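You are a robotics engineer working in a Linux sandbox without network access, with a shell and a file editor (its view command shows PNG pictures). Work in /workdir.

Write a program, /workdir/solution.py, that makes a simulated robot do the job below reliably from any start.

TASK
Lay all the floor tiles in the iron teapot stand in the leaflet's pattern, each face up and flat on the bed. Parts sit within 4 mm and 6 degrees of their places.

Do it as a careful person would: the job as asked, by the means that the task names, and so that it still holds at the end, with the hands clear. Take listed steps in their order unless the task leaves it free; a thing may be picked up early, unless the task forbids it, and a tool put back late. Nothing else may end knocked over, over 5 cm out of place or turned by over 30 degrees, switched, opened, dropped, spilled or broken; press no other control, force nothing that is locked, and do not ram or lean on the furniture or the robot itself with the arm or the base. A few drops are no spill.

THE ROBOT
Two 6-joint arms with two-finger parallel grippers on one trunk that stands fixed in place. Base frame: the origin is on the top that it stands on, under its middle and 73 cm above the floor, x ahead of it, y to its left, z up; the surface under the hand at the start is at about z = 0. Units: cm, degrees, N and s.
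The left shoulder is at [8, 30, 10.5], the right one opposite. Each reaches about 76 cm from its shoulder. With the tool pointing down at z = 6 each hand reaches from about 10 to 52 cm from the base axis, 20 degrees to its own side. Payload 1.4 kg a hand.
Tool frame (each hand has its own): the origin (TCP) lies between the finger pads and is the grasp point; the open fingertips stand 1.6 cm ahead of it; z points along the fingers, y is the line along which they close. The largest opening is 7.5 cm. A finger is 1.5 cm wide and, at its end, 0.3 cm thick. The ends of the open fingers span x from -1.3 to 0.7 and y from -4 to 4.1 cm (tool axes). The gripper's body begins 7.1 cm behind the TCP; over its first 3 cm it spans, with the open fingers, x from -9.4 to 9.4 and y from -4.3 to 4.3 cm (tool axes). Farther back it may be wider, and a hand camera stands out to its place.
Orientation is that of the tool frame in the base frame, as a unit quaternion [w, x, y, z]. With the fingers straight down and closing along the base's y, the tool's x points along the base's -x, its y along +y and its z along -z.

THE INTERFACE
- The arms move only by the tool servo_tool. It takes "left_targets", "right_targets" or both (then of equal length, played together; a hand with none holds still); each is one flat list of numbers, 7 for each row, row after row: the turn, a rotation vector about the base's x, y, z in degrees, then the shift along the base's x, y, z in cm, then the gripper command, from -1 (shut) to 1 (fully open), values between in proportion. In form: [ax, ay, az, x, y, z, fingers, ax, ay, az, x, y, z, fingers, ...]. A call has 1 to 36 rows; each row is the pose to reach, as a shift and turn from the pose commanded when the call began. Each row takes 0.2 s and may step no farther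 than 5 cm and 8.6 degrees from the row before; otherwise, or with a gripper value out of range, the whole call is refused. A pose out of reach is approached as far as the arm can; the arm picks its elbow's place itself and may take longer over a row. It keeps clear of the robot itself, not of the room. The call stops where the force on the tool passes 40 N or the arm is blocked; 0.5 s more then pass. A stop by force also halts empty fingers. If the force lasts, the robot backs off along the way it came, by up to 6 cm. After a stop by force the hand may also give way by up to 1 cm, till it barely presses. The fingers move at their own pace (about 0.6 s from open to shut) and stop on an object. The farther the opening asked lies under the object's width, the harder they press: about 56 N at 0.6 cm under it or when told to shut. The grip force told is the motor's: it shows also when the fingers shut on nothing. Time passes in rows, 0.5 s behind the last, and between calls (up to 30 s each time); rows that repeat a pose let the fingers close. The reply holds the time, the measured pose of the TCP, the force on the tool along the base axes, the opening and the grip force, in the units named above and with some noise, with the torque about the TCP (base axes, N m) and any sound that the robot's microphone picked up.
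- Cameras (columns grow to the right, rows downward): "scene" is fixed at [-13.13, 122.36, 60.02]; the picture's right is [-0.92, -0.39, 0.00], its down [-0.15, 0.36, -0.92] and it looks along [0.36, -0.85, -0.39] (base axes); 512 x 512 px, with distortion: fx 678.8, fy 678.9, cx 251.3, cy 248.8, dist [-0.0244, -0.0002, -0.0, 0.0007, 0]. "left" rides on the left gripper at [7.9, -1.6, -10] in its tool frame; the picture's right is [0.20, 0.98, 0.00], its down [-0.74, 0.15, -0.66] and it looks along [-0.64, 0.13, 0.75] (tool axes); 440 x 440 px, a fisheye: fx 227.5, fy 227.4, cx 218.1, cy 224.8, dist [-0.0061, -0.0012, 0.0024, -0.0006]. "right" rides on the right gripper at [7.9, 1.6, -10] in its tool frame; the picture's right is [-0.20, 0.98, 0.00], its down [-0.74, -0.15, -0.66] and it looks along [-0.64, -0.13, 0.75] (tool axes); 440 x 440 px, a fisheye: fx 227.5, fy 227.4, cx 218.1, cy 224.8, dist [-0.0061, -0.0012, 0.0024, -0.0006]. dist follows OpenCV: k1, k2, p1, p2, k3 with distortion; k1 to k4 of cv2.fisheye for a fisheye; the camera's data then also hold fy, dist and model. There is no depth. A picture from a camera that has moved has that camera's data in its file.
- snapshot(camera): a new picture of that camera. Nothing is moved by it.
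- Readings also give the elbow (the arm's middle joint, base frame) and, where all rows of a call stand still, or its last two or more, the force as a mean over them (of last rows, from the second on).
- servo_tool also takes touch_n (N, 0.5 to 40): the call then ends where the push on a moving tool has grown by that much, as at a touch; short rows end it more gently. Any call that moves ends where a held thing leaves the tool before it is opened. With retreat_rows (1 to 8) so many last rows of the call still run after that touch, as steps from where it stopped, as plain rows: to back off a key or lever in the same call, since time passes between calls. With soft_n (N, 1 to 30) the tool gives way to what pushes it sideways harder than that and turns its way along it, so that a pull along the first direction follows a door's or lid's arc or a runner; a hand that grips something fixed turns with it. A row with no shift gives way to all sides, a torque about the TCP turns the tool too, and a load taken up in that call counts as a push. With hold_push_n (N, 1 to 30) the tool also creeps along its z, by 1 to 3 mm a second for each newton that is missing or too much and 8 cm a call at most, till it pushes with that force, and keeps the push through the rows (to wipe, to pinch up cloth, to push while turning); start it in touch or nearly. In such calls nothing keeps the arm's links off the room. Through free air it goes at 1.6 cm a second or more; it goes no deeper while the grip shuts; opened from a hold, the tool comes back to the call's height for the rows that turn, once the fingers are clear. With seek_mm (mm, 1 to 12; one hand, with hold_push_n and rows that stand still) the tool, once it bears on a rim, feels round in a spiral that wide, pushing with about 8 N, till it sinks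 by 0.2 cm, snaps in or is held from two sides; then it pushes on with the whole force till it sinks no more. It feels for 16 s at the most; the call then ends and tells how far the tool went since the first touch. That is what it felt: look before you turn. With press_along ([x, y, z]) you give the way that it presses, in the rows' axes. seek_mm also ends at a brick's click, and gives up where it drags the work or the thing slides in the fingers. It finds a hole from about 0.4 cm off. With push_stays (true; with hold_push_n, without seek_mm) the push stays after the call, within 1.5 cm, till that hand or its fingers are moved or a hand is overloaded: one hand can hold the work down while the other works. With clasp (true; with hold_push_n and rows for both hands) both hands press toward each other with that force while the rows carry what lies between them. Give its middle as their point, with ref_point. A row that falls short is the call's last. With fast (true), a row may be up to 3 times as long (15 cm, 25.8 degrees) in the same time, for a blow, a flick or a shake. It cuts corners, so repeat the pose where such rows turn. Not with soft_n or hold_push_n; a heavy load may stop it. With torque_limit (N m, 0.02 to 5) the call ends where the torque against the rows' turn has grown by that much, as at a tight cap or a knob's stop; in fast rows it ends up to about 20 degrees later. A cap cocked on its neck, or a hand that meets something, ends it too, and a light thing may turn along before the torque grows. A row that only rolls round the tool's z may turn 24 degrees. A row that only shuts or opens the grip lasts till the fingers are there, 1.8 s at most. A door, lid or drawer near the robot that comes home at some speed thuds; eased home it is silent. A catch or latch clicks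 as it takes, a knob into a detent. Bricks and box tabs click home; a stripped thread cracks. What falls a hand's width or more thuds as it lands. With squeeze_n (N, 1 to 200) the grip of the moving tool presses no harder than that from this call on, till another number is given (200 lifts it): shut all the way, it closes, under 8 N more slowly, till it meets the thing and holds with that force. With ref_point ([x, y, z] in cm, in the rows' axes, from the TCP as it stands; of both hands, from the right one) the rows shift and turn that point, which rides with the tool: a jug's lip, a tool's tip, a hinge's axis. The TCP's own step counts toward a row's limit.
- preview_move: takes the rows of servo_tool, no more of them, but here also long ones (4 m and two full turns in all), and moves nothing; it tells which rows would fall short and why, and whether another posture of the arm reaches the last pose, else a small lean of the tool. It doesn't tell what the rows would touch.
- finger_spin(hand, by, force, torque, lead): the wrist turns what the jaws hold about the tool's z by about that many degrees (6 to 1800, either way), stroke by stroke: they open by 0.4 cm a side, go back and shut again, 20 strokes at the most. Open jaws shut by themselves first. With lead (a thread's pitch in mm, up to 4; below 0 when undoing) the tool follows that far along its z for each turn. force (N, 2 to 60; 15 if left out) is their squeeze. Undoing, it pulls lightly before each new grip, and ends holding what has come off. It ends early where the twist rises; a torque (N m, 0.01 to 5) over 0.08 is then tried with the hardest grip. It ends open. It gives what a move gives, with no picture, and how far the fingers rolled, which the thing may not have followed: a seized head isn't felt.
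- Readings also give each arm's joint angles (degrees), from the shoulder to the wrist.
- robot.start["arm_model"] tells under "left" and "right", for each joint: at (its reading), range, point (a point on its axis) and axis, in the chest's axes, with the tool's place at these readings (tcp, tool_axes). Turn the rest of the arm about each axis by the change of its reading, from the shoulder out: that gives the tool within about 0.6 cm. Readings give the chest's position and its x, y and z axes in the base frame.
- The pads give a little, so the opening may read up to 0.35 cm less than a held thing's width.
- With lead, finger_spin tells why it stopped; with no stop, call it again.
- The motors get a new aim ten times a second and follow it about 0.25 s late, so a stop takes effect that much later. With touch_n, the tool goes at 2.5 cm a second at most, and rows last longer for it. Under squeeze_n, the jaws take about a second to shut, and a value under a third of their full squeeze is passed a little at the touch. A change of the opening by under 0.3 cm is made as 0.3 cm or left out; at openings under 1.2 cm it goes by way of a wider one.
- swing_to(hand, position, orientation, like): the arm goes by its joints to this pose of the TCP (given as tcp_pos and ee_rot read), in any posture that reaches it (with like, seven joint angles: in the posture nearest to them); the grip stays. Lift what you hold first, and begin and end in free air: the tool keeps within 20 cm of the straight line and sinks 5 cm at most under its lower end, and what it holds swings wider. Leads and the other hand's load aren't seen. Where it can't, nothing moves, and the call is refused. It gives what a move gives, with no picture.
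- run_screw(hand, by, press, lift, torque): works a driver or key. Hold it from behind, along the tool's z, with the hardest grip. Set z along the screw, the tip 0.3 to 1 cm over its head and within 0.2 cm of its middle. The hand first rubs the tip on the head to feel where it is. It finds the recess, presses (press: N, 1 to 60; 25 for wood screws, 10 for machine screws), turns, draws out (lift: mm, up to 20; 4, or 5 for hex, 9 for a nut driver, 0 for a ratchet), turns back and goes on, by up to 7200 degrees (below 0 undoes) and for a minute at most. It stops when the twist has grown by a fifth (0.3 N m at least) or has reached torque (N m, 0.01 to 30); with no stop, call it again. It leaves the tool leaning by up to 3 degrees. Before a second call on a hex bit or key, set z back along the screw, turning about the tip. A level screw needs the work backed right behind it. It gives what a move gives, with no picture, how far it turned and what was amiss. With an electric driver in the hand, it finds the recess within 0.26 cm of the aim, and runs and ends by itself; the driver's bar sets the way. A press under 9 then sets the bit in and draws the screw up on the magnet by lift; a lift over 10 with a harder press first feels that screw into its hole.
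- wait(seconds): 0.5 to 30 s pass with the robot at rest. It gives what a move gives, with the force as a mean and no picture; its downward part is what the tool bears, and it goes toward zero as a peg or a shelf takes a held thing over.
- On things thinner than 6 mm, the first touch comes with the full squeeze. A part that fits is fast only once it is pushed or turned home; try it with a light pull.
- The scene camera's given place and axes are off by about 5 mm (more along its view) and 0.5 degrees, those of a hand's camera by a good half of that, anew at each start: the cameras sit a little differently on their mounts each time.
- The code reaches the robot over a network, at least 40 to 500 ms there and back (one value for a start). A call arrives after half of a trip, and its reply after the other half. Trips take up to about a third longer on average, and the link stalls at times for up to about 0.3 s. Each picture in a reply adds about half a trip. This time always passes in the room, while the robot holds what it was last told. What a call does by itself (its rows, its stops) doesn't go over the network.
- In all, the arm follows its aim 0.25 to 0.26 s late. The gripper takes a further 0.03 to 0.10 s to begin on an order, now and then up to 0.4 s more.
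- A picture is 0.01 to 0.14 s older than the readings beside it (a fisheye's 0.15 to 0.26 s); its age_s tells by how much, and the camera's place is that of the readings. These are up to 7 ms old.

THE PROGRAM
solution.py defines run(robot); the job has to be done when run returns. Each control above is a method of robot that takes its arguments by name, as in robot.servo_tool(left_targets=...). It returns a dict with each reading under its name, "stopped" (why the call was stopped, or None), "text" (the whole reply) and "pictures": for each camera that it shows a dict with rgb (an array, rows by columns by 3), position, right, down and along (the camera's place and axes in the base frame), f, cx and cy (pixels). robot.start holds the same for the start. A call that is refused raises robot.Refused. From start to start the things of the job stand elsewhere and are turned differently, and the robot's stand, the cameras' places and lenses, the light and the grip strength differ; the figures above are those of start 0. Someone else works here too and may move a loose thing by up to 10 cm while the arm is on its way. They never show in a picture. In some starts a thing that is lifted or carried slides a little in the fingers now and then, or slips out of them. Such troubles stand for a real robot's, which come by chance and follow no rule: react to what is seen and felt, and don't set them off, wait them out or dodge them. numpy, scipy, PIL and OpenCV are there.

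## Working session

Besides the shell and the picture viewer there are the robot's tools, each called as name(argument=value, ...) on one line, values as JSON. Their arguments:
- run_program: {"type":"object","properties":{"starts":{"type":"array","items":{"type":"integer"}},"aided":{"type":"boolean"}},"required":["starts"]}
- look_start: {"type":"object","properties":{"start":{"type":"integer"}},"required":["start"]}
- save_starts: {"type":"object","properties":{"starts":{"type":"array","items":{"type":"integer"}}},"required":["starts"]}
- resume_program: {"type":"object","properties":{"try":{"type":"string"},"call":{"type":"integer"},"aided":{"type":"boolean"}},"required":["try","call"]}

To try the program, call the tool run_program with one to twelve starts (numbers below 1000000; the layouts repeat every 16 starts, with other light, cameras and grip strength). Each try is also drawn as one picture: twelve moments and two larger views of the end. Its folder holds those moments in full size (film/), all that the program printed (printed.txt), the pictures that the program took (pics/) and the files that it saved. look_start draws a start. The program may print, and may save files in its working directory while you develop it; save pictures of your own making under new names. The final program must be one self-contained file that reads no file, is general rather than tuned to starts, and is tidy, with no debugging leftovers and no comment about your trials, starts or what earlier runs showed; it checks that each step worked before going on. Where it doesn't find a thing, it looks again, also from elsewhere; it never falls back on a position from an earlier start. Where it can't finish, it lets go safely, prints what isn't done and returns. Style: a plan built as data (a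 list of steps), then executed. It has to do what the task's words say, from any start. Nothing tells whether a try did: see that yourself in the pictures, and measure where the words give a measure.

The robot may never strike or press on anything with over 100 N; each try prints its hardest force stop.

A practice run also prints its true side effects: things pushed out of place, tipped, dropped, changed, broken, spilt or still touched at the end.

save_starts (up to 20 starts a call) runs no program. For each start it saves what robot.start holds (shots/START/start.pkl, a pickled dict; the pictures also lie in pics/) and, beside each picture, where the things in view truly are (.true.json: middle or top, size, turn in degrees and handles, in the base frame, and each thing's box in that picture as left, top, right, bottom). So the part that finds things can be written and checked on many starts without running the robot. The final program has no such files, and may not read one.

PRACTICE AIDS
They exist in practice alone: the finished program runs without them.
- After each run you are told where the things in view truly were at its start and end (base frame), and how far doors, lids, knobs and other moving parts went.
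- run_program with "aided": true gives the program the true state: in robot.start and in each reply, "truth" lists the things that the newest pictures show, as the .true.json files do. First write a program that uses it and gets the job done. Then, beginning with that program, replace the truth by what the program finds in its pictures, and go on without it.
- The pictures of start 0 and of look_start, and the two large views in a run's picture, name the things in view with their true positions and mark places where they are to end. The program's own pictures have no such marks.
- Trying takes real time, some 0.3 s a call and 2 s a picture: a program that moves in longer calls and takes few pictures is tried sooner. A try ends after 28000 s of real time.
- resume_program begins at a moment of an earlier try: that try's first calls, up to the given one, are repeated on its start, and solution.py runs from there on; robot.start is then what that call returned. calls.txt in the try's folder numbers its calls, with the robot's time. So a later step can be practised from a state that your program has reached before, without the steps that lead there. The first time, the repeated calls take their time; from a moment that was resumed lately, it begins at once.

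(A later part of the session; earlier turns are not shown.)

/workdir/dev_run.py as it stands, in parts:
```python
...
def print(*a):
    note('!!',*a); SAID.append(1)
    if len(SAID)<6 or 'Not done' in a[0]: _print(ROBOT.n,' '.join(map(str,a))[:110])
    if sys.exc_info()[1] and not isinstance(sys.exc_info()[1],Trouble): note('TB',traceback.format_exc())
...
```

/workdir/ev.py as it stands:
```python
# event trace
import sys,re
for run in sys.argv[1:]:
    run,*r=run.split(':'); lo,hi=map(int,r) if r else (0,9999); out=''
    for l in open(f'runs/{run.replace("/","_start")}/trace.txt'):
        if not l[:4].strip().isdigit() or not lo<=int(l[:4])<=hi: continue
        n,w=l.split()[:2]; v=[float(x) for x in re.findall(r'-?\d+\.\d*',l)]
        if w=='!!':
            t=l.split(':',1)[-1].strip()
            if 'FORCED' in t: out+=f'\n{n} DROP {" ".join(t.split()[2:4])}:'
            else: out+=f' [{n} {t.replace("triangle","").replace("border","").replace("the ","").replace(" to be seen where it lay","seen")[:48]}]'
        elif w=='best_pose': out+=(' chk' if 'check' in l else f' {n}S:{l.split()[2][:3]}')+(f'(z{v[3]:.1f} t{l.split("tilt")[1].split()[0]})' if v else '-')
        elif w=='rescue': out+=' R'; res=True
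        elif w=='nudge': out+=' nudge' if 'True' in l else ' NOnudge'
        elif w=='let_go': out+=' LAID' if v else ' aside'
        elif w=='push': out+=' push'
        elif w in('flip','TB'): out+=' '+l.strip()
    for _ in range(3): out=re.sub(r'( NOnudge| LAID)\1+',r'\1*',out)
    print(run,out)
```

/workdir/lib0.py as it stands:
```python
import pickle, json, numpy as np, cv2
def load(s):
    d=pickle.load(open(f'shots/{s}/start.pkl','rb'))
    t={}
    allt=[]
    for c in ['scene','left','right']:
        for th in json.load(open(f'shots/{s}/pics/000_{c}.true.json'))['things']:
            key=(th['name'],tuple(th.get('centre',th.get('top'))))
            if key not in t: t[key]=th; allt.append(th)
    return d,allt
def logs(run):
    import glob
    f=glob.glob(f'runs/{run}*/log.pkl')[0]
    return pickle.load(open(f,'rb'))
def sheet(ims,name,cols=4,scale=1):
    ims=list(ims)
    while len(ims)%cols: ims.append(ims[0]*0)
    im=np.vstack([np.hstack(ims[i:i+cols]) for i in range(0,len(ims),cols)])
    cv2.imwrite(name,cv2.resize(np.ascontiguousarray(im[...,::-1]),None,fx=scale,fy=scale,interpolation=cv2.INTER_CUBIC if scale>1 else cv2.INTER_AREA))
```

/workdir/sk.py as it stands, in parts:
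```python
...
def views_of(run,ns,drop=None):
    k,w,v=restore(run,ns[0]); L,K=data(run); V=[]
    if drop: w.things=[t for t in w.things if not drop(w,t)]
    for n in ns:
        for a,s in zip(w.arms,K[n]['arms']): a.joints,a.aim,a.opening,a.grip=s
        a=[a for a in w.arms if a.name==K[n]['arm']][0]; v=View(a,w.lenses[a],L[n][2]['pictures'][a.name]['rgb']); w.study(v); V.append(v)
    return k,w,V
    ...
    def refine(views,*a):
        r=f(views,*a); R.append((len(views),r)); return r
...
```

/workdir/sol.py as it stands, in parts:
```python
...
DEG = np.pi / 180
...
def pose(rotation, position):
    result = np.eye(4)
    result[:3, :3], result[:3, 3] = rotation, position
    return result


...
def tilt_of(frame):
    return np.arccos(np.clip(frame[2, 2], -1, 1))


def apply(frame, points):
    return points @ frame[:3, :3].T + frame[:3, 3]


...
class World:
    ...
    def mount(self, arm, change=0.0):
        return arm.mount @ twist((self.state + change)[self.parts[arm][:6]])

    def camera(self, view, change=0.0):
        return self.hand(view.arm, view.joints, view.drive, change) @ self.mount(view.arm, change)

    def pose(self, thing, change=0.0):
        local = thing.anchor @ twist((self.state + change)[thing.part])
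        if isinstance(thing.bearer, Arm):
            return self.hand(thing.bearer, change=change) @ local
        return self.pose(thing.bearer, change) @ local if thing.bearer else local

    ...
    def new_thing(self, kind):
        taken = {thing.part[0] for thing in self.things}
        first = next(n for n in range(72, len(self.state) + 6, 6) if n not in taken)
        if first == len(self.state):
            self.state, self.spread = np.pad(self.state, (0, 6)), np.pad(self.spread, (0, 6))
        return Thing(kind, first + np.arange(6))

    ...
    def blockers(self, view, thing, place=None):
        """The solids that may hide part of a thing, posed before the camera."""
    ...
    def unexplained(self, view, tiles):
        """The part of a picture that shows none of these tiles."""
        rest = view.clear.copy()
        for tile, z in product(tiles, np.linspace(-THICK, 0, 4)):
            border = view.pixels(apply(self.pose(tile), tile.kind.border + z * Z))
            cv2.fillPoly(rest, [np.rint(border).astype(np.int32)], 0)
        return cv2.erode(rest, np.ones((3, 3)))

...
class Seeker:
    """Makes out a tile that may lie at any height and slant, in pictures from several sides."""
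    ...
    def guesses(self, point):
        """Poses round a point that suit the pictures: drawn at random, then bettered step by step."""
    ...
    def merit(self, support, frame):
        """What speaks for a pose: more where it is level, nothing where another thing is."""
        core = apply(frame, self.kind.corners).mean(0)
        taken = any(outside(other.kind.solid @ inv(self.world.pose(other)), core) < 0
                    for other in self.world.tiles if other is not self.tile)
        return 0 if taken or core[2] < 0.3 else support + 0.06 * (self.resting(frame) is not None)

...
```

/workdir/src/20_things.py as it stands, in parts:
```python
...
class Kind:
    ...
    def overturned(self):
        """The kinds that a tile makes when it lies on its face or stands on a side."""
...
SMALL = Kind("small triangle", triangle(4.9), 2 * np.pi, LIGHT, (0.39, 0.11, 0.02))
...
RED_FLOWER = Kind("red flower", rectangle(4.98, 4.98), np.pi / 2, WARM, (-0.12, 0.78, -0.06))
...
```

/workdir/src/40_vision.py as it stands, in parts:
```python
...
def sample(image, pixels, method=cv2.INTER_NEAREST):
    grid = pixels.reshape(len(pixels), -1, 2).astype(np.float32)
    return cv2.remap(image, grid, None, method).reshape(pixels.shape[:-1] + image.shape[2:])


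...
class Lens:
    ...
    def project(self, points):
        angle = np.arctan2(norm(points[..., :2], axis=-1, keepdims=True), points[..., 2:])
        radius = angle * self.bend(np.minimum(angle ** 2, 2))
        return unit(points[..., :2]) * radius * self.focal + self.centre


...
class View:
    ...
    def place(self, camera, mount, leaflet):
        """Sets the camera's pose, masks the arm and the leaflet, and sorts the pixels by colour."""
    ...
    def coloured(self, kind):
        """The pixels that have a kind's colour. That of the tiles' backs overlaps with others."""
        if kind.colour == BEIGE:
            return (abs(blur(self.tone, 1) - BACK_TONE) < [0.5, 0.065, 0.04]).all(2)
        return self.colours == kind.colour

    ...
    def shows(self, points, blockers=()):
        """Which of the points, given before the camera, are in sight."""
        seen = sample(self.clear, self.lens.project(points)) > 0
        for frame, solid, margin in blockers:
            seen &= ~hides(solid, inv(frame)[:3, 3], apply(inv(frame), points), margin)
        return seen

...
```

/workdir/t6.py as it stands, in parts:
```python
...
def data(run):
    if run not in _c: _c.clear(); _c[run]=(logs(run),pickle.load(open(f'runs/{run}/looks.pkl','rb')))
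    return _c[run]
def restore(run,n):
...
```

```bash
cd /workdir && cat src/80_skills.py
```

```text
# ------------------------------------------------------------------------------------ the work

SQUEEZE = 15  # N
TOLERANCE = 0.5, 7  # cm and degrees: what the task allows, and what a picture may be off by
FEELING = 0.13 * np.array([0 * X, X, -X, Y, -Y])
# Postures close to an arm's foot, to look from before anything is known:
# the first joint's angle, the fingertips' height, the hand's tilt and its roll.
FIRST_LOOKS = [(-90, 14, 0, 0), (-35, 14, 0, 0), (20, 14, 0, 0), (75, 14, 0, 0), (60, 22, 35, 0),
               (20, 22, 35, 0), (-15, 22, 35, 0), (-50, 22, 35, 0), (-45, 12, 0, -100), (50, 12, 0, 100)]


class Worker:
    """The steps of the job. Each one checks its result and raises Trouble if that is wrong."""

    def __init__(self, robot):
        self.world = World(robot, [Arm(robot, "left", 1), Arm(robot, "right", -1)])
        self.mover = Mover(self.world)
        self.choose = Chooser(self.world, self.mover)
        self.surveys = 0

    # Finding things

    def survey(self):
        """Looks all round from both arms, and learns their errors and where things are."""
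        world, mover, views = self.world, self.mover, []
        askew, self.surveys = 12 * ((self.surveys + 1) % 3 - 1), self.surveys + 1

        def go(arm, q):
            mover.follow(arm, mover.sweep(arm, arm.commanded(), q))
        for arm in world.arms:
            if world.stand:
                mover.park(arm)
            go(arm, arm.posture(arm.joints[0], 17, 14))
            mover.find_aim(arm, arm.commanded())
        for arm in world.arms:
            for heading, up, tilt, roll in FIRST_LOOKS:
                go(arm, arm.posture(heading * DEG, 17, up, tilt * DEG, (roll + askew) * DEG))
                views.append(world.picture(arm))
            go(arm, arm.parked)
        world.learn(views)
        self.count_tiles()

    def looks(self, point, count):
        """Pictures of a point, each from another side."""
        for arm, hand in islice(self.choose.viewpoints(point), count):
            try:
                self.mover.travel(arm, hand)
            except NoWay:
                continue
            if arm.grip < OPEN and not self.world.held(arm):
                arm.set_fingers(OPEN)
            yield self.world.look(arm)

    def confirm(self, tile):
        """Looks at a tile from close by, and forgets it if it isn't there."""
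        point = self.world.pose(tile)[:3, 3] + THICK * Z
        for view in self.looks(point, 4 if tile.bearer else 2):
            if tile.seen_in is view or tile not in self.world.things:
                return
        self.world.forget(tile)

    def find_stand(self):
        world = self.world
        if not any(map(world.shows_stand, self.looks(world.pose(world.stand)[:3, 3], 20))):
            raise Trouble("the stand isn't to be seen")

    def search_near(self, point):
        """Looks at a place from several sides, for tiles that may have fallen onto something."""
        world = self.world
        before = Counter({tile: tile.trust for tile in world.tiles})
        views = list(self.looks(point, 5))
        for tile in world.tiles:
            if (tile.kind in world.lost_at and not tile.bearer and apart(world.pose(tile), shift(point)) < 9
                    and tile.trust - before[tile] < len(views) - 1):
                world.forget(tile)
        for kind in world.missing().elements():
            Seeker(world, world.new_thing(kind), views).find()

    def count_tiles(self):
        """Makes sure of doubtful tiles and looks for missing ones, unless a fallen one may cover them."""
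        world, stand = self.world, self.world.pose(self.world.stand)
        near = [apply(stand, x * X + RIM * Z) for x in (-7, 7) if world.counted]
        afar = [apply(stand @ level(0, 0, n * np.pi / 4), out * X) for out in (40, 22) for n in range(8)]
        for number, point in enumerate(list(world.lost_at.values())):
            if not world.fallen and (number == 0 or world.missing()):
                self.search_near(point)
        while not world.fallen:
            for tile in sorted(world.tiles, key=lambda tile: (tile.trust > 2, -tile.nearest)):
                if world.is_doubtful(tile):
                    self.confirm(tile)
            if not world.missing():
                world.counted, world.lost_at = True, {}
                return self.choose.note_table()
            if near:
                self.search_near(near.pop())
            elif afar:
                list(self.looks(afar.pop(), 1))
            else:
                raise Trouble("not found: " + ", ".join(kind.name for kind in world.missing()))

    # Fetching

    def gather(self):
        """Brings the tiles that lie beyond an upright grip's reach nearer, the nearest first."""
        world, choose = self.world, self.choose

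        def distance(tile):
            return choose.reach_of(world.pose(tile))
        for _ in range(50):
            far = sorted((tile for tile in world.loose()
                          if distance(tile) > 42 and not choose.grips_on(tile)), key=distance)
            if not far:
                return
            if far[0].nearest > CLOSE_UP + 8:
                self.confirm(far[0])
                far[0].nearest = CLOSE_UP
            else:
                self.make_handy(far, PATTERN)
            self.count_tiles()
        raise Trouble("some tiles are still out of reach")

    def make_handy(self, tiles, slots):
        """Moves one of the tiles to where it is better placed for one of the slots."""
        for tile in tiles:
            takes = self.choose.grips_on(tile, SLANTED)
            wanted = {grip: cost for slot in slots if slot.kind is tile.kind
                      for grip, cost in self.choose.grips_in(slot).items()}
            carry = self.choose.aside(tile, takes, wanted) or self.choose.aside(tile, takes)
            if carry:
                self.take(tile, carry.take)
                return self.set_aside(carry)
        for tile in tiles:
            push = self.choose.push(tile)
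            if push:
                return self.push(push)
        self.confirm(tiles[0])
        raise Trouble(f"no hand can get at a {tiles[0].kind.name}")

    def arrive(self, arm, hand, tile, opening=0.0):
        """Travels to over a pose and makes sure of the tile there; tells how far off that lies."""
        world, expected = self.world, self.world.pose(tile)
        self.mover.travel(arm, above(arm, hand))
        if not self.mover.gets_to(arm, opening, hand):
            raise NoWay(f"the {arm.name} hand can't come down to a {tile.kind.name}")
        if not world.shows_tile(world.look(arm), tile):
            tile.trust = 1
            raise Trouble(f"a {tile.kind.name} isn't to be seen where it lay")
        if not is_near(world.pose(tile), expected, 1.0, 10):
            raise Trouble(f"a {tile.kind.name} doesn't lie as it was last seen")
        return shift((world.pose(tile) - expected)[:3, 3])

    def draw(self, push, start):
        """Draws the shut fingertips along what they come down on, and a thing before them."""
        world, mover, arm, thing = self.world, self.mover, push.arm, push.thing
        press = 0.2 + 1.4 * np.sin(tilt_of(start)) ** 4
        way = [mover.reach(arm, shift(part * push.stroke) @ start)
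               for part in np.linspace(0.05, 1, 24) ** 1.5]
        mover.alight(arm, start)
        mover.trail(arm, [q + mover.by_shoulder(arm, q, press) for q in way])
        mover.lift_off(arm)
        pushed = shift(push.stroke - RUN_UP * unit(push.stroke)) @ world.pose(thing)
        world.put(thing, level(*flatten(pushed)), LYING if thing.kind is STAND else doubts(1.5, 0.005, 0.02, 20))

    def push(self, push):
        arm, tile = push.arm, push.thing
        tile.failures.update([arm, push.manner])
        arm.set_fingers(0, squeeze_n=SQUEEZE)
        self.draw(push, self.arrive(arm, push.start, tile) @ push.start)
        tile.failures.clear()
        if self.world.look(arm) is not tile.seen_in:
            self.confirm(tile)

    def tow_stand(self):
        """Draws the stand a little nearer if it stands where some of its slots are out of reach."""
        for _ in range(3):
            push = self.choose.out_of_reach() and self.choose.tow()
            if not push:
                return
            push.arm.set_fingers(0, squeeze_n=SQUEEZE)
            self.mover.travel(push.arm, above(push.arm, push.start))
            self.draw(push, push.start)
            self.world.stir()
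            self.find_stand()

    def take(self, tile, grip):
        """Pinches a tile by its upper edge, measures how it sits in the fingers and lifts it."""
        world, mover, arm, width = self.world, self.mover, grip.arm, width_of(tile.kind)
        tile.failures[grip] += 1
        arm.grip = OPEN
        self.arrive(arm, world.pose(tile) @ grip.pose(), tile, width + SLACKS[0])
        slack = self.choose.slack(grip, tile.kind, world.pose(tile), mover.gauge(arm, [tile]))
        if not slack:
            raise Trouble(f"no room for the fingers at a {tile.kind.name}")
        arm.set_fingers(width + slack)
        if grip.tilt in UPRIGHT or tile in world.fallen:
            mover.settle(arm, mover.reach(arm, world.pose(tile) @ grip.pose()), 0.16, 0.09)
        else:
            mover.alight(arm, world.pose(tile) @ grip.pose())
        arm.set_fingers(0, squeeze_n=SQUEEZE)
        world.loosen(tile, ASKEW if tile in world.fallen else doubts(0.12, 0, 0, 1.5))
        measured = world.look(arm) is tile.seen_in
        if abs(arm.opening - width) > 0.3 or tile not in world.things:
            raise Trouble(f"the fingers missed a {tile.kind.name}")
        if measured:
            world.put(tile, world.pose(tile), doubts(0.02, 0.02, 0.3, 0.3), arm)
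        else:
            world.put(tile, world.hand(arm) @ inv(grip.pose()), 1.5 * ASKEW, arm)
        mover.lift_off(arm)
        tile.failures.clear()

    def hand_for(self, tile, goal):
        """The pose of the hand that puts the held tile at the goal."""
        return goal @ inv(self.world.pose(tile)) @ self.world.hand(tile.bearer)

    def let_go(self, tile, bearer=None):
        """Leaves the held tile on the table or in the stand, and looks how it lies."""
        world, arm = self.world, tile.bearer
        lying = level(*flatten(world.pose(tile)), BED if bearer else 0.0)
        world.put(tile, lying, SET_DOWN, bearer)
        arm.set_fingers(arm.opening + 0.7)
        self.mover.lift_off(arm)
        arm.set_fingers(OPEN)
        if world.look(arm) is not tile.seen_in:
            self.confirm(tile)
        if tile not in world.things:
            raise Trouble(f"a {tile.kind.name} doesn't lie where it was set down")

    def set_aside(self, carry):
        tile, arm = carry.tile, carry.take.arm
        self.mover.travel(arm, above(arm, carry.goal @ carry.leave.pose()))
        self.world.look(arm)
        if not self.choose.is_free(placed(tile.kind.outline, carry.goal), tile, 0.5):
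            raise Trouble(f"the spot for a {tile.kind.name} is taken")
        self.mover.alight(arm, self.hand_for(tile, tile.kind.turned_like(carry.goal, self.world.pose(tile))))
        self.let_go(tile)

    # Laying

    def lay(self, slot):
        """Puts a tile into the slot unless one is there, and sets it right."""
        world = self.world
        if not world.tile_in(slot):
            self.tow_stand()
            self.make_room(slot)
            self.bring(slot)
        for _ in range(3):
            if not world.lies_right(slot, 0.33, 4.5):
                self.set_right(slot)
        tile = world.tile_in(slot)
        if tile and not world.lies_right(slot, *TOLERANCE) and self.choose.grips_on(tile):
            world.unlay(tile)
        if not world.tile_in(slot):
            raise Trouble(f"the {slot} isn't in its place")

    def make_room(self, slot):
        """Pushes back the laid tiles that crowd a slot."""
        for other in PATTERN:
            tile, entry = self.world.tile_in(other), placed(slot.kind.outline, self.choose.way_in(slot))
            if tile and gap(entry, self.world.outline(tile)) < 0.05:
                self.set_right(other)

    def bring(self, slot):
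        world, kind = self.world, slot.kind
        for _ in range(8):
            if kind in world.missing():
                raise Trouble(f"a {kind.name} has gone from its place")
            carry = self.choose.into(slot, world.loose(kind))
            if carry:
                break
            self.make_handy(world.loose(kind), [slot])
        else:
            raise Trouble(f"no grip brings a {kind.name} into its place")
        tile, arm = carry.tile, carry.take.arm
        self.take(tile, carry.take)
        self.mover.travel(arm, above(arm, world.pose(world.stand) @ slot.pose @ carry.leave.pose()))
        self.check_hold(tile)
        self.insert(tile, slot)
        self.centre(tile, slot)
        self.let_go(tile, world.stand)
        if tile.support < 0.95:
            Seeker(world, tile, list(self.looks(world.pose(tile)[:3, 3] + THICK * Z, 3))).check_flat()

    def check_hold(self, tile):
        """Looks at the tile in the fingers and at the stand under it."""
        world = self.world
        view = world.look(tile.bearer)
        slip = world.state[tile.part]
        if tile.seen_in is not view or norm(slip[:3]) > 0.55 or norm(slip[3:]) > 6 * DEG:
            raise Trouble(f"a {tile.kind.name} has slipped in the fingers")
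        if not world.shows_stand(view):
            raise Trouble("the stand isn't where it was")

    def hover(self, tile, goal, height):
        """Settles the held tile where the shoulder alone will lower it to its goal."""
        mover, arm = self.mover, tile.bearer

        def posture():
            low = mover.reach(arm, self.hand_for(tile, goal()))
            return low - mover.by_shoulder(arm, low, height)
        for _ in range(3):
            mover.settle(arm, posture(), 0.05, 0.2)
            self.check_hold(tile)
            miss = untwist(inv(arm.hand(posture())) @ arm.hand(arm.joints))
            if max(norm(miss[:2]), abs(miss[5]) * tile.kind.radius) < 0.07:
                return

    def insert(self, tile, slot):
        """Lowers the held tile into its slot, feeling round for the way in if it catches."""
        world, mover, arm = self.world, self.mover, tile.bearer
        height = BED + THICK + 0.65 - slot.mouth

        def mouth():
            return slot.kind.turned_like(self.choose.way_in(slot), world.pose(tile))
        self.hover(tile, mouth, height)
        mover.sink(arm, height + 0.3)
        for offset in FEELING:
            if self.depth_in(tile, slot) > 0.25:
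                break
            mover.unload(arm)
            self.check_hold(tile)
            mover.slide(arm, world.pose(tile), mouth() @ shift(offset))
            mover.sink(arm, 0.5)
        world.stir()
        self.check_hold(tile)
        if self.depth_in(tile, slot) < 0.2 or apart(world.pose(tile), mouth()) > 1:
            raise Trouble("it doesn't go in")

    def depth_in(self, tile, slot):
        """How far the highest corner of the held tile's underside is below the slot's mouth."""
        return slot.mouth - apply(self.world.pose(tile), raised(tile.kind.outline, 0))[:, 2].max()

    def centre(self, tile, slot):
        """Slides the held tile, just clear of what bore it, to its exact place."""
        world, mover, arm = self.world, self.mover, tile.bearer
        mover.unload(arm)
        for _ in range(2):
            mover.slide(arm, world.pose(tile), world.goal(tile, slot.aim))
            self.check_hold(tile)
            if apart(world.pose(tile), world.goal(tile, slot.aim)) < 0.09:
                break
        if self.depth_in(tile, slot) < 0.1:
            mover.sink(arm, 0.2)
        if self.depth_in(tile, slot) < 0.1:
            raise Trouble("it doesn't go in")
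        world.stir()

    def nudge(self, push):
        """Pushes a tile by a measured length with the shut fingertips."""
        world, mover, arm, tile = self.world, self.mover, push.arm, push.thing
        arm.set_fingers(0, squeeze_n=SQUEEZE)
        q = mover.reach(arm, self.arrive(arm, push.start, tile) @ push.start)
        mover.settle(arm, q - mover.by_shoulder(arm, q, 1.7), 0.07, 0.3)
        mover.sink(arm, 1.7)
        mover.unload(arm)
        mover.slide(arm, world.hand(arm), level(*flatten(shift(push.stroke) @ push.start)))
        mover.lift_off(arm)
        arm.set_fingers(OPEN)
        world.stir()
        pushed = shift(push.stroke - NUDGE_GAP * unit(push.stroke)) @ world.pose(tile)
        world.put(tile, pushed, 1.3 * SET_DOWN, tile.bearer)

    def set_right(self, slot):
        tile = self.world.tile_in(slot)
        push = tile and self.choose.toward(tile, self.world.goal(tile, slot.aim))
        if push:
            self.nudge(push)
            self.confirm(tile)

    def inspect(self):
        """Looks at every tile in the stand once more, and sets right what isn't."""
        last_seen = {tile: tile.seen_in for tile in self.world.laid}
        for tile, view in last_seen.items():
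            if tile.seen_in is view:
                self.confirm(tile)
        for slot in PATTERN:
            self.lay(slot)
        wrong = [str(slot) for slot in PATTERN if not self.world.lies_right(slot, *TOLERANCE)]
        if wrong:
            raise Trouble("not right: " + ", ".join(wrong))

    # After trouble

    def recover(self):
        """Frees the hands, finds the stand and the tiles again and picks up those that have fallen."""
        world = self.world
        if not world.counted:
            return
        self.raise_hands()
        self.find_stand()
        self.empty_hands()
        for stray in set(world.laid) - set(map(world.tile_in, PATTERN)):
            world.unlay(stray)
        for _ in range(6):
            self.count_tiles()
            self.park_hands()
            if not world.fallen:
                return
            self.rescue(world.fallen[0])
        raise Trouble("a fallen tile can't be picked up")

    def rescue(self, tile):
        """Carries a fallen tile to the bare table, or else pushes it to where it has more room."""
        world, choose = self.world, self.choose
        carry = choose.aside(tile, choose.grips_on(tile) or choose.grips_on(tile, SLANTED))
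        if carry:
            self.take(tile, carry.take)
            world.stir()
            self.set_aside(carry)
            return
        push = choose.clearing(tile)
        if push:
            self.nudge(push)
        world.forget(tile)

    def raise_hands(self):
        for arm in self.world.arms:
            tile = self.world.held(arm)
            if tile:
                arm.set_fingers(0)
                if arm.opening < 1:
                    self.world.forget(tile)
            elif arm.opening > arm.grip + 0.5:
                arm.set_fingers(arm.opening + 0.7)
            self.mover.rise(arm)
            if arm.adrift:
                self.mover.regain(arm)

    def empty_hands(self):
        for arm in self.world.arms:
            tile = self.world.held(arm)
            if tile:
                hand = self.hand_for(tile, np.eye(4))
                grip = Grip(arm, round(flatten(hand)[2] / (90 * DEG)) % 4 * 90,
                            round(np.arcsin(hand[2, 0]) / DEG))
                carry = self.choose.aside(tile, {grip: 0})
                if carry:
                    self.set_aside(carry)
                else:
                    self.mover.sink(arm, 2)
                    self.let_go(tile)

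    def park_hands(self):
        for arm in self.world.arms:
            self.mover.park(arm)

    def clear_hands(self):
        self.raise_hands()
        self.empty_hands()
        self.park_hands()
```

```bash
cd /workdir && cat dev_log.py dev_run.py dev_drop.py; echo ------; cat sk2.py; echo -----; cat sk.py; echo ----; cat t6.py; echo ---; cat ed.py
```

```text
import pickle, time, copy
class Logged:
    def __init__(s,r): s.r=r; s.start=r.start; s.Refused=r.Refused; s.log=[('start',{},r.start,None)]; s.n=0; s.t0=time.time()
    def __getattr__(s,name):
        def f(**kw):
            s.n+=1
            if s.n>2600: raise SystemExit('too long')
            try: rep=getattr(s.r,name)(**kw)
            except s.Refused as e: s.log.append((name,kw,{'text':'REFUSED '+str(e)},None)); raise
            s.log.append((name,kw,rep,None)); s.last=rep; return rep
        return f
    def save(s): pickle.dump(s.log,open('log.pkl','wb')); pickle.dump(LOOKS,open('looks.pkl','wb'))
LOOKS={}
_look=World.look
def _logged_look(w,arm):
    ref=lambda b: b.name if isinstance(b,Arm) else w.things.index(b) if b in w.things else None
    LOOKS[w.robot.n+1]=dict(state=w.state.copy(),spread=w.spread.copy(),leaflet=w.leaflet,arm=arm.name,last=[w.last_joints[a] for a in w.arms],
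        arms=[(a.joints,a.aim,a.opening,a.grip) for a in w.arms],things=[(t.kind.name,t.part,ref(t.bearer),t.anchor,t.trust,t.nearest) for t in w.things])
    return _look(w,arm)
World.look=_logged_look
import traceback,sys
np.set_printoptions(precision=2,suppress=True,linewidth=200)
def six(T): return untwist(T)/[1,1,1,DEG,DEG,DEG]
TRACE=[]; SAID=[]
_print=print
def note(*a): TRACE.append(f'{ROBOT.n:4d} '+' '.join(str(x) for x in a))
def print(*a):
    note('!!',*a); SAID.append(1)
    if len(SAID)<6 or 'Not done' in a[0]: _print(ROBOT.n,' '.join(map(str,a))[:110])
    if sys.exc_info()[1] and not isinstance(sys.exc_info()[1],Trouble): note('TB',traceback.format_exc())
def _desc(w,t): return f'{t.kind.name} {flatten(w.pose(t))/[1,1,DEG]}'
def _err(w,t,F=None):
    S=inv(w.pose(w.stand))@(w.pose(t) if F is None else F); s=min([s for s in PATTERN if s.kind is t.kind],key=lambda s:apart(s.pose,S))
    return np.r_[(S-s.aim)[:3,3],tilt_of(S)/DEG,wrap(flatten(inv(s.pose)@S)[2],t.kind.period)/DEG]
def _hook(cls,name,before=None,after=None):
    f=getattr(cls,name)
    def g(s,*a,**k):
        if before: note(name,before(s,*a))
        r=f(s,*a,**k)
        if after: note('  '+name,after(s,r,*a))
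        return r
    setattr(cls,name,g)
_hook(Worker,'take',lambda s,t,g:f'{_desc(s.world,t)} {g.arm.name} {g.degrees} {g.tilt}',lambda s,r,t,g:f'{six(g.pose()@inv(s.hand_for(t,np.eye(4))))} open {g.arm.opening}')
_hook(Worker,'push',lambda s,p:f'{_desc(s.world,p.thing)} {p.arm.name} tilt {tilt_of(p.start)/DEG:.0f} {p.stroke}')
_hook(Worker,'set_aside',lambda s,c:flatten(c.goal)/[1,1,DEG])
_hook(Worker,'confirm',lambda s,t:_desc(s.world,t),lambda s,r,t:_desc(s.world,t) if t in s.world.things else 'GONE')
_hook(Worker,'check_hold',None,lambda s,r,t:f'{_err(s.world,t)} slip {s.world.state[t.part]/[1,1,1,DEG,DEG,DEG]}')
_hook(Worker,'let_go',None,lambda s,r,t,b=None:f'{_err(s.world,t) if b else ""}')
_in=lambda s,q: _err(s.world,s.world.tile_in(q)) if s.world.tile_in(q) else None
_hook(Worker,'set_right',lambda s,q:f'{q.kind.name} {_in(s,q)}',lambda s,r,q:_in(s,q))
_hook(Worker,'nudge',None,lambda s,r,p:f'True {p.stroke}')
_hook(Worker,'rescue',lambda s,t:_desc(s.world,t))
_hook(Worker,'search_near',lambda s,p:p)
_hook(Seeker,'best_pose',None,lambda s,r,*a:s.kind.name+(' none' if r is None else f' {flatten(r)/[1,1,DEG]} z {r[2,3]:.2f} tilt {tilt_of(r)/DEG:.0f}')+' check'*len(a))
def _held(m,a): return [f'{_err(m.world,t)} lag {(a.commanded()-a.joints)/DEG}' for t in m.world.tiles if t.bearer is a]
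for _n in ('slide','sink','unload'): _hook(Mover,_n,None,lambda s,r,a,*b:_held(s,a))
_hook(Worker,'hover',None,lambda s,r,t,g,h:f'goal {_err(s.world,t,g())}')
_hook(Worker,'inspect',None,lambda s,r:' '.join('%.1f,%.1f,%.1f'%tuple(_in(s,q)[[0,1,4]]*[10,10,1]) for q in PATTERN))
_hook(World,'learn',None,lambda s,r,v:f'{len(s.things)} leaflet {s.leaflet_score:.2f} '+'; '.join(_desc(s,t)+str(t.trust) for t in s.things))
_run=run
def run(robot):
    global ROBOT
    ROBOT=Logged(robot)
    try: _run(ROBOT)
    finally:
        _print('real',round(time.time()-ROBOT.t0),'cpu',round(time.process_time())); open('trace.txt','w').write('\n'.join(TRACE)+'\n'); ROBOT.save()
_hook(Worker,'draw',lambda s,p,st:f'{_desc(s.world,p.thing)} {p.stroke} from {st[:3,3]}'); _hook(Worker,'find_stand',None,lambda s,r:_desc(s.world,s.world.stand))
# forced drops: each slot's first carry is let go somewhere on the way or at the hover
_rng=np.random.default_rng(); DROP={'at':None,'done':set()}
_bring=Worker.bring
def bring(s,slot):
    if slot not in DROP['done'] and _rng.random()<PDROP: DROP['done'].add(slot); DROP['at']=_rng.choice(['way','way','hover']); DROP['slot']=slot
    else: DROP['done'].add(slot)
    return _bring(s,slot)
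Worker.bring=bring
_follow=Mover.follow
def follow(s,arm,way):
    t=s.world.held(arm)
    if t and DROP['at']=='way':
        DROP['at']=None; way=way[:max(2,int(len(way)*_rng.uniform(.15,1)))]; T=arm.targets
        def targets(h,o):
            d=T(h,o); v=d[arm.name+'_targets']
            for i in (-1,-8,-15)[:len(v)//7]: v[i]=2*(arm.opening+.8)/OPEN-1
            return d
        arm.targets=targets
        try: _follow(s,arm,way)
        finally: del arm.targets
        raise Trouble('FORCED DROP way '+_desc(s.world,t))
    return _follow(s,arm,way)
Mover.follow=follow
_hover=Worker.hover
def hover(s,t,*a):
    if DROP['at']=='hover':
        DROP['at']=None
        if _rng.random()<.5: _hover(s,t,*a)
        t.bearer.set_fingers(t.bearer.opening+.8); raise Trouble('FORCED DROP hover '+_desc(s.world,t))
    return _hover(s,t,*a)
Worker.hover=hover
PDROP=.6
_gather=Worker.gather
def gather(s):
    if 'flip' not in DROP:
        DROP['flip']=1; a=s.world.arms[0]; q=np.array([0,55,30,20,90,0])*DEG
        if s.mover.gauge(a)(q,OPEN)>6:
            s.mover.park(s.world.arms[1]); s.mover.swing(a,q); q2=q+np.array([0,15.9,-32.5,16.6,0,0])*DEG
            a.raise_elbow(q2); note('flip',a.joints/DEG); a.adrift=True; raise Trouble('FORCED FLIP')
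    return _gather(s)
Worker.gather=gather
------
# all logged seeks of a run: sk2.py 019/64 [max]
from sk import *
import re
def cases(run):
    T=open(f'runs/{run}/trace.txt').read().split('\n'); seen=set()
    for i,l in enumerate(T):
        if ' search_near' in l and 'best_pose' in T[i+1]:
            n=int(l.split()[0]); p=np.array(l.split('[')[1][:-1].split(),float); res=T[i+1].split('best_pose ')[1]; kind=[k for k in TILES if res.startswith(k.name)][0]
            if 'none' in res:
                if kind in seen: continue
                seen.add(kind)
            yield [m for m in data(run)[1] if n<m<=int(T[i+1].split()[0])],p,kind,res[len(kind.name):]
if __name__=='__main__':
  for a in sys.argv[1:]:
    r,*only=a.split(':'); run=r.replace('/','_start'); last=None
    for ns,p,kind,res in cases(run):
        if only and str(ns[0]) not in only or res[:5]==last: continue
        last=res[:5]; names=[t[0] for t in data(run)[1][ns[0]]['things']]
        k,w,V=views_of(run,ns); w.things=[t for t in w.things if t.kind is not kind or t.bearer or t.trust>6]; out=[]; t0=time.time()
        for way in (kind,*kind.overturned()): out.append(Seeker(w,w.new_thing(way),V).best_pose(p))
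        b=int(np.argmax([o[0] for o in out])); F=out[b][1]
        print(r[4:],ns[0],kind.name[:5],' '.join('%.2f'%o[0] for o in out),'>',b,*F[:3,3].round(1),'t%.0f'%(tilt_of(F)/DEG),'| was',re.sub(r'(\.\d)\d|[\[\]]|ilt ',r'\1',' '.join(res.split())),flush=True)
  print(time.time()-t0)
-----
# seeker test: sk.py RUN:kind:n1,n2,..   (world restored before n1, views studied in order)
from t6 import *
import sol
def views_of(run,ns,drop=None):
    k,w,v=restore(run,ns[0]); L,K=data(run); V=[]
    if drop: w.things=[t for t in w.things if not drop(w,t)]
    for n in ns:
        for a,s in zip(w.arms,K[n]['arms']): a.joints,a.aim,a.opening,a.grip=s
        a=[a for a in w.arms if a.name==K[n]['arm']][0]; v=View(a,w.lenses[a],L[n][2]['pictures'][a.name]['rgb']); w.study(v); V.append(v)
    return k,w,V
def pic(w,v,F,kind,r=55,s=2.4):
    im=cv2.resize(np.uint8(255*(v.rgb/255)**.75),None,fx=s,fy=s,interpolation=cv2.INTER_CUBIC); r=int(r*s*(1+(kind.radius>5)*.5+(kind.radius>8)*.9))
    for p in v.trace(kind.edges,inv(v.camera)@F,())[1]: cv2.circle(im,tuple(map(int,np.rint((p+.5)*s-.5))),1,(0,255,0),-1)
    c=(v.pixels(F[None,:3,3]+THICK*Z)[0]*s).clip(r,440*s-r).astype(int); return cv2.resize(im[c[1]-r:c[1]+r,c[0]-r:c[0]+r],(220,220),interpolation=cv2.INTER_AREA)
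def seek(w,kind,V):
    s=Seeker(w,w.new_thing(kind),V); R=[]; f=s.refine
    def refine(views,*a):
        r=f(views,*a); R.append((len(views),r)); return r
    s.refine=refine; t0=time.time(); ok=s.best_pose() is not None; fin=sorted([r for n,r in R[-8:]],key=s.merit)[::-1]
    print(ok,f'{time.time()-t0:.0f}s {len(R)}',*[f'| {r[0]:.2f} {r[1][:3,3].round(1)} t{tilt_of(r[1])/DEG:.0f}' for r in fin[:7:3]])
    return fin[0][1] if fin else None
if __name__=='__main__':
    ims=[]
    for a in sys.argv[1:]:
        r,pre,ns=a.split(':'); kind=[q for q in TILES if q.name.startswith(pre)][0]
        k,w,V=views_of(r.replace('/','_start'),eval(ns+','),lambda w,t:t.kind is kind is BLUE_FLOWER); F=seek(w,kind,V)
        if F is not None: ims+=[pic(w,v,F,kind) for v in (V*3)[:3]]
    sheet(ims,'v/a.png',6,1)
----
# restore world before look n
from t1 import *
import pickle
KINDS={k.name:k for k in (STAND,*TILES)}
_c={}
def data(run):
    if run not in _c: _c.clear(); _c[run]=(logs(run),pickle.load(open(f'runs/{run}/looks.pkl','rb')))
    return _c[run]
def restore(run,n):
    L,K=data(run); d=K[n]; k=Worker(Fake(L[0][2])); w=k.world
    w.state,w.spread,w.leaflet=d['state'].copy(),d['spread'].copy(),d['leaflet']
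    for a,s,l in zip(w.arms,d['arms'],d['last']): a.joints,a.aim,a.opening,a.grip=s; w.last_joints[a]=l
    w.things=[Thing(KINDS[t[0]],t[1],None,t[3],t[4],None,t[5]) for t in d['things']]
    A={a.name:a for a in w.arms}
    for t,s in zip(w.things,d['things']): t.bearer=A[s[2]] if s[2] in A else None if s[2] is None else w.things[s[2]]
    a=A[d['arm']]; v=View(a,w.lenses[a],L[n][2]['pictures'][a.name]['rgb']); k.choose.note_table(); w.counted=True
    return k,w,v
def moves(run):
    "per servo call: n, arm name, commanded joints, measured joints"
    L=data(run)[0]; r=Fake(L[0][2]); arms=[Arm(r,'left',1),Arm(r,'right',-1)]; out={}
    for n,(name,kw,rep,_) in enumerate(L):
        for a in arms:
            k=a.name+'_targets'
            if k in kw and name=='servo_tool' and 'stopped' in rep:
                row=np.array(kw[k][-7:]); t=a.aim@inv(TCP_TO_HAND); a.read(rep)
                a.aim=pose(turn(row[:3]*DEG)[:3,:3]@t[:3,:3],t[:3,3]+row[3:6])@TCP_TO_HAND
                out[n]=(a,a.commanded(),a.joints,rep)
                if rep['stopped'] or 'out of reach' in rep['text']: a.aim=a.hand(a.joints)
    return out
---
def sub(f,*pairs):
    import glob
    f=glob.glob(f'/workdir/src/{f}*')[0] if isinstance(f,int) else f; s=open(f).read()
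    for a,b in zip(pairs[::2],pairs[1::2]):
        assert s.count(a)==1,(f,s.count(a),a[:80]); s=s.replace(a,b)
    open(f,'w').write(s)
def cut(f,a,b,new):
    "replace from a up to (not including) b"
    import glob
    f=glob.glob(f'/workdir/src/{f}*')[0] if isinstance(f,int) else f; s=open(f).read(); assert s.count(a)==1,(f,s.count(a),a); i=s.index(a); j=s.index(b,i+1) if b else len(s)
    open(f,'w').write(s[:i]+new+s[j:])
```

```bash
cd /workdir && cat t1.py | head -30; cat build.sh; ls runs | tail -30; cat > a23.py <<'E'
# tone stats of small triangle tops
from t6 import *
import glob
for run in sorted(glob.glob('runs/020_*'))+sorted(glob.glob('runs/019_*')):
    run=run[5:]
    try: L,K=data(run)
    except Exception as e: continue
    out=[]
    for n in list(K)[:60:4]:
        k,w,v=restore(run,n); v.place(w.camera(v),w.mount(v.arm),w.leaflet)
        for t in w.tiles:
            if t.kind is SMALL and t.trust>2 and not isinstance(t.bearer,Arm):
                top=apply(inv(v.camera)@w.pose(t),t.kind.top*[.6,.6,1]); d=norm(top[0])
                if v.shows(top,w.blockers(v,t)).all() and d<35:
                    px=v.lens.project(top); out.append([d,*np.median(sample(v.tone,px),0),np.median(sample(v.rgb,px).max(1))])
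    o=np.array(out)
    if len(o): print(run,len(o),'bright',np.percentile(o[:,1],[0,50,100]).round(2),'warm',np.percentile(o[:,2],[0,50,100]).round(2),'green',np.median(o[:,3]).round(3),'max',np.percentile(o[:,4],[0,50,100]).round())
E
python3 a23.py
```

```text
import os; os.environ['OMP_NUM_THREADS']='1'; os.environ['OPENBLAS_NUM_THREADS']='1'
from sol import *
from lib0 import *
import sys,time
np.set_printoptions(precision=2,suppress=True,linewidth=200)
class Fake:
    def __init__(s,start): s.start=start
    def preview_move(s,**k): return {'text':''}
def overlay(w,v,sc=2):
    im=cv2.resize(v.rgb.astype(np.uint8),None,fx=sc,fy=sc,interpolation=cv2.INTER_CUBIC)
    for t in w.things:
        P=apply(inv(v.camera)@w.pose(t),t.kind.border)
        for p in v.lens.project(P)[P[:,2]>0]: cv2.circle(im,tuple(int(x) for x in ((p+.5)*sc-.5)*16),14,(0,255,0) if t.seen_in is v else (255,0,255),-1,cv2.LINE_AA,4)
    for p in v.lens.project(apply(inv(w.mount(v.arm)),FINGER_EDGES.points)) if v.opening>7.3 else []: cv2.circle(im,tuple(int(x) for x in ((p+.5)*sc-.5)*16),10,(255,255,0),-1,cv2.LINE_AA,4)
    return im[:int(320*sc)]
def colours(v,sc=2):
    pal=np.array([[160,160,160],[0,160,0],[255,120,0],[255,255,255],[0,0,0],[0,0,255],[255,0,255]],np.uint8)
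    return cv2.resize(pal[v.colours]//(2-v.clear[...,None]),None,fx=sc,fy=sc,interpolation=cv2.INTER_NEAREST)[:int(320*sc)]
def replay(run):
    L=logs(run); r=Fake(L[0][2]); arms=[Arm(r,'left',1),Arm(r,'right',-1)]; w=World(r,arms); V=[]
    for name,kw,rep,_ in L[1:]:
        if name=='servo_tool':
            for a in arms:
                k=a.name+'_targets'
                if k in kw:
                    row=np.array(kw[k][-7:]); t=a.aim@inv(TCP_TO_HAND); a.read(rep)
                    a.aim=pose(turn(row[:3]*DEG)[:3,:3]@t[:3,:3],t[:3,3]+row[3:6])@TCP_TO_HAND
        elif name=='snapshot' and kw['camera']!='scene':
            a=[a for a in arms if a.name==kw['camera']][0]; V.append(View(a,w.lenses[a],rep['pictures'][a.name]['rgb']))
    return w,V
#!/bin/bash
# ./build.sh [dev files...]: sol.py = program only; solution.py = program + dev files
cd /workdir; cat src/*.py > sol.py; cat sol.py "$@" > solution.py; python -m py_compile solution.py
016_start6
017_start6
018_start50
018_start51
018_start52
018_start54
018_start55
018_start57
018_start58
018_start60
018_start62
019_start64
019_start66
019_start69
019_start71
019_start72
019_start75
019_start77
019_start79
020_start80
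020_start82
020_start83
020_start84
020_start85
020_start86
020_start87
020_start88
020_start89
020_start90
020_start92
020_start80 6 bright [-0.25 -0.05  0.4 ] warm [0.12 0.19 0.2 ] green 0.03 max [124. 157. 241.]
020_start82 9 bright [0.28 0.4  0.46] warm [0.13 0.17 0.19] green 0.019 max [193. 242. 255.]
020_start83 9 bright [0.34 0.41 0.45] warm [0.14 0.15 0.19] green 0.026 max [200. 230. 244.]
020_start84 9 bright [0.25 0.34 0.5 ] warm [0.04 0.12 0.18] green -0.005 max [187. 234. 255.]
020_start85 8 bright [-0.23  0.26  0.49] warm [0.08 0.12 0.2 ] green -0.003 max [ 99. 255. 255.]
020_start86 12 bright [0.29 0.4  0.52] warm [0.01 0.15 0.21] green 0.027 max [192. 240. 252.]
020_start87 6 bright [0.38 0.42 0.45] warm [0.15 0.19 0.2 ] green 0.024 max [189. 208. 240.]
020_start88 8 bright [0.37 0.42 0.5 ] warm [0.17 0.18 0.2 ] green 0.027 max [188. 218. 243.]
020_start89 9 bright [-0.05  0.39  0.44] warm [0.07 0.17 0.21] green 0.028 max [124. 229. 255.]
020_start90 12 bright [0.33 0.42 0.44] warm [0.15 0.16 0.18] green 0.025 max [190. 214. 240.]
020_start92 12 bright [0.06 0.21 0.33] warm [0.02 0.02 0.17] green -0.003 max [235. 255. 255.]
019_start64 4 bright [0.33 0.37 0.38] warm [0.04 0.06 0.08] green 0.016 max [219. 229. 235.]
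019_start66 10 bright [0.25 0.42 0.62] warm [0.12 0.18 0.19] green 0.027 max [164. 206. 231.]
019_start69 8 bright [0.31 0.41 0.47] warm [0.11 0.18 0.2 ] green 0.028 max [158. 231. 247.]
019_start71 11 bright [0.22 0.4  0.44] warm [-0.06  0.07  0.18] green 0.028 max [230. 255. 255.]
019_start72 11 bright [0.36 0.41 0.45] warm [0.13 0.17 0.19] green 0.029 max [194. 227. 247.]
019_start75 11 bright [0.41 0.43 0.45] warm [0.08 0.11 0.15] green 0.032 max [231. 246. 255.]
019_start77 12 bright [-0.51  0.39  0.44] warm [0.08 0.18 0.19] green 0.027 max [ 98. 210. 255.]
019_start79 10 bright [0.3  0.39 0.51] warm [0.02 0.1  0.2 ] green 0.02 max [210. 240. 255.]
```

```bash
cd /workdir && cat at.py; grep -n "search_near\|best_pose" runs/020_start86/trace.txt | head -4; python3 ev.py 019/66:960:1010 | cut -c1-160
```

```text
# crops around a world point in given looks: at.py RUN:x,y,z:lo:hi[:r]
from t6 import *
ims=[]
for a in sys.argv[1:]:
    r,p,lo,hi,*R=a.split(':'); run=r.replace('/','_start'); R=int(R[0]) if R else 50
    for n in [n for n in data(run)[1] if int(lo)<=n<=int(hi)][:int(os.environ.get('N',3))]:
        k,w,v=restore(run,n); v.camera=w.camera(v); c=v.pixels(np.array([eval(p)],float))[0].clip(R,440-R).astype(int)
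        im=cv2.resize(np.uint8(255*(v.rgb[c[1]-R:c[1]+R,c[0]-R:c[0]+R]/255)**.75),(220,220),interpolation=cv2.INTER_CUBIC); cv2.putText(im,f'{r[4:]}:{n}',(2,12),0,.4,(255,0,0)); ims.append(im)
sheet(ims,'v/a.png',6,1)
21: 128 search_near [ 26.63 -11.68   1.2 ]
22: 143   best_pose long border none
23: 143 search_near [31.41 -4.6   2.1 ]
24: 158   best_pose long border none
019/66  LAID
980 DROP way red: 1000S:red-
```

```bash
cd /workdir && awk '$1>=975 && $1<=1010' runs/019_start66/trace.txt | cut -c1-150; python3 sk2.py 020/86 | head -3; cat > a24.py <<'E'
from sk import *
run='019_start66'; ns=[n for n in data(run)[1] if 985<n<=1000]; print(ns)
k,w,V=views_of(run,ns)
way=next(RED_FLOWER.overturned())
ims=[]
for v in V[:4]:
    ims.append(np.uint8(v.rgb[:320])); 
for v in V[:4]: ims.append(np.uint8(np.dstack([v.coloured(way)*255,v.clear*80,w.unexplained(v,w.tiles)*120])[:320]))
sheet(ims,'v/a.png',4,.8)
E
python3 a24.py
```

```text
 978   take [-0.01  0.06 -0.05  0.61  0.04 -0.01] open 4.96
 980 !! lay the red flower at (7.2, 0): FORCED DROP way red flower [31.87 34.67  4.27]
 985 search_near [31.87 34.64  1.2 ]
1000   best_pose red flower none
1000 search_near [45.84 21.89  2.1 ]
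86 131 long  0.60 1.06 0.69 > 1 29.5 -11.7 1.3 t3 | was none
8.417124271392822
[988, 991, 994, 997, 1000]
```

View /workdir/v/a.png

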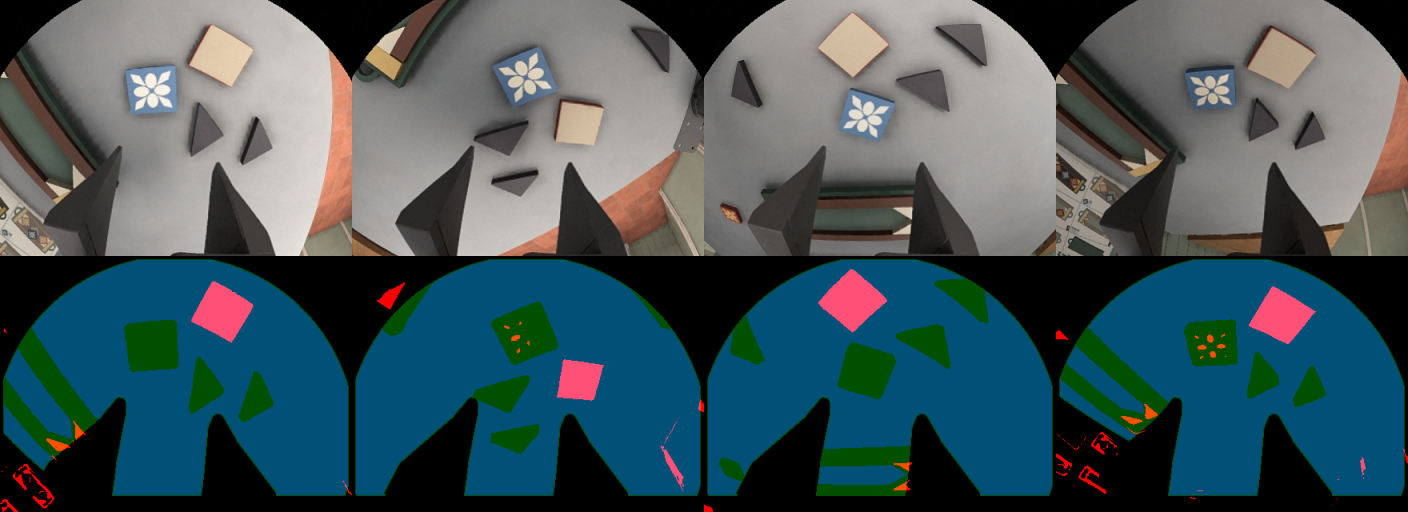

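```bash
cd /workdir && cat > a24.py <<'E'
from sk import *
run='019_start66'; ns=[n for n in data(run)[1] if 985<n<=1000]
k,w,V=views_of(run,ns)
way=next(RED_FLOWER.overturned()); p=np.array([31.87,34.64,1.2])
s=Seeker(w,w.new_thing(way),V)
for F,S in s.guesses(p):
    r=s.refine(*s.refine(F,S)[1:]); print(F[:3,3],round(tilt_of(F)/DEG),round(r[0],2),r[1][:3,3],s.merit(*r[:2]))
for v in V:
    m=v.coloured(way)&(w.unexplained(v,w.tiles)>0); ray=np.median(v.lens.rays[m],0)@v.camera[:3,:3].T; print(v.camera[:3,3]+ray*(1.2-v.camera[2,3])/ray[2], np.median(v.tone[m],0))
E
python3 a24.py
```

```text
[26.08 37.13 -0.12] 2 1.0 [26.11 37.25 -0.3 ] 0
[26.06 37.16 -0.13] 3 1.0 [26.11 37.25 -0.31] 0
[26.08 37.15 -0.09] 2 1.0 [26.11 37.25 -0.3 ] 0
[26.13 37.16 -0.2 ] 3 1.0 [26.11 37.25 -0.3 ] 0
[26.15 37.11 -0.13] 5 1.0 [26.11 37.24 -0.3 ] 0
[26.14 37.12 -0.12] 4 1.0 [26.11 37.24 -0.3 ] 0
[26.11 37.16 -0.2 ] 3 1.0 [26.11 37.25 -0.3 ] 0
[26.15 37.18 -0.15] 3 1.0 [26.11 37.25 -0.3 ] 0
[26.07 37.14  1.2 ] [0.12 0.22 0.02]
[25.68 37.32  1.2 ] [0.1  0.22 0.02]
[26.06 37.18  1.2 ] [0.14 0.22 0.02]
[26.02 37.12  1.2 ] [0.12 0.23 0.02]
[26.03 37.07  1.2 ] [-0.03  0.24  0.02]
```

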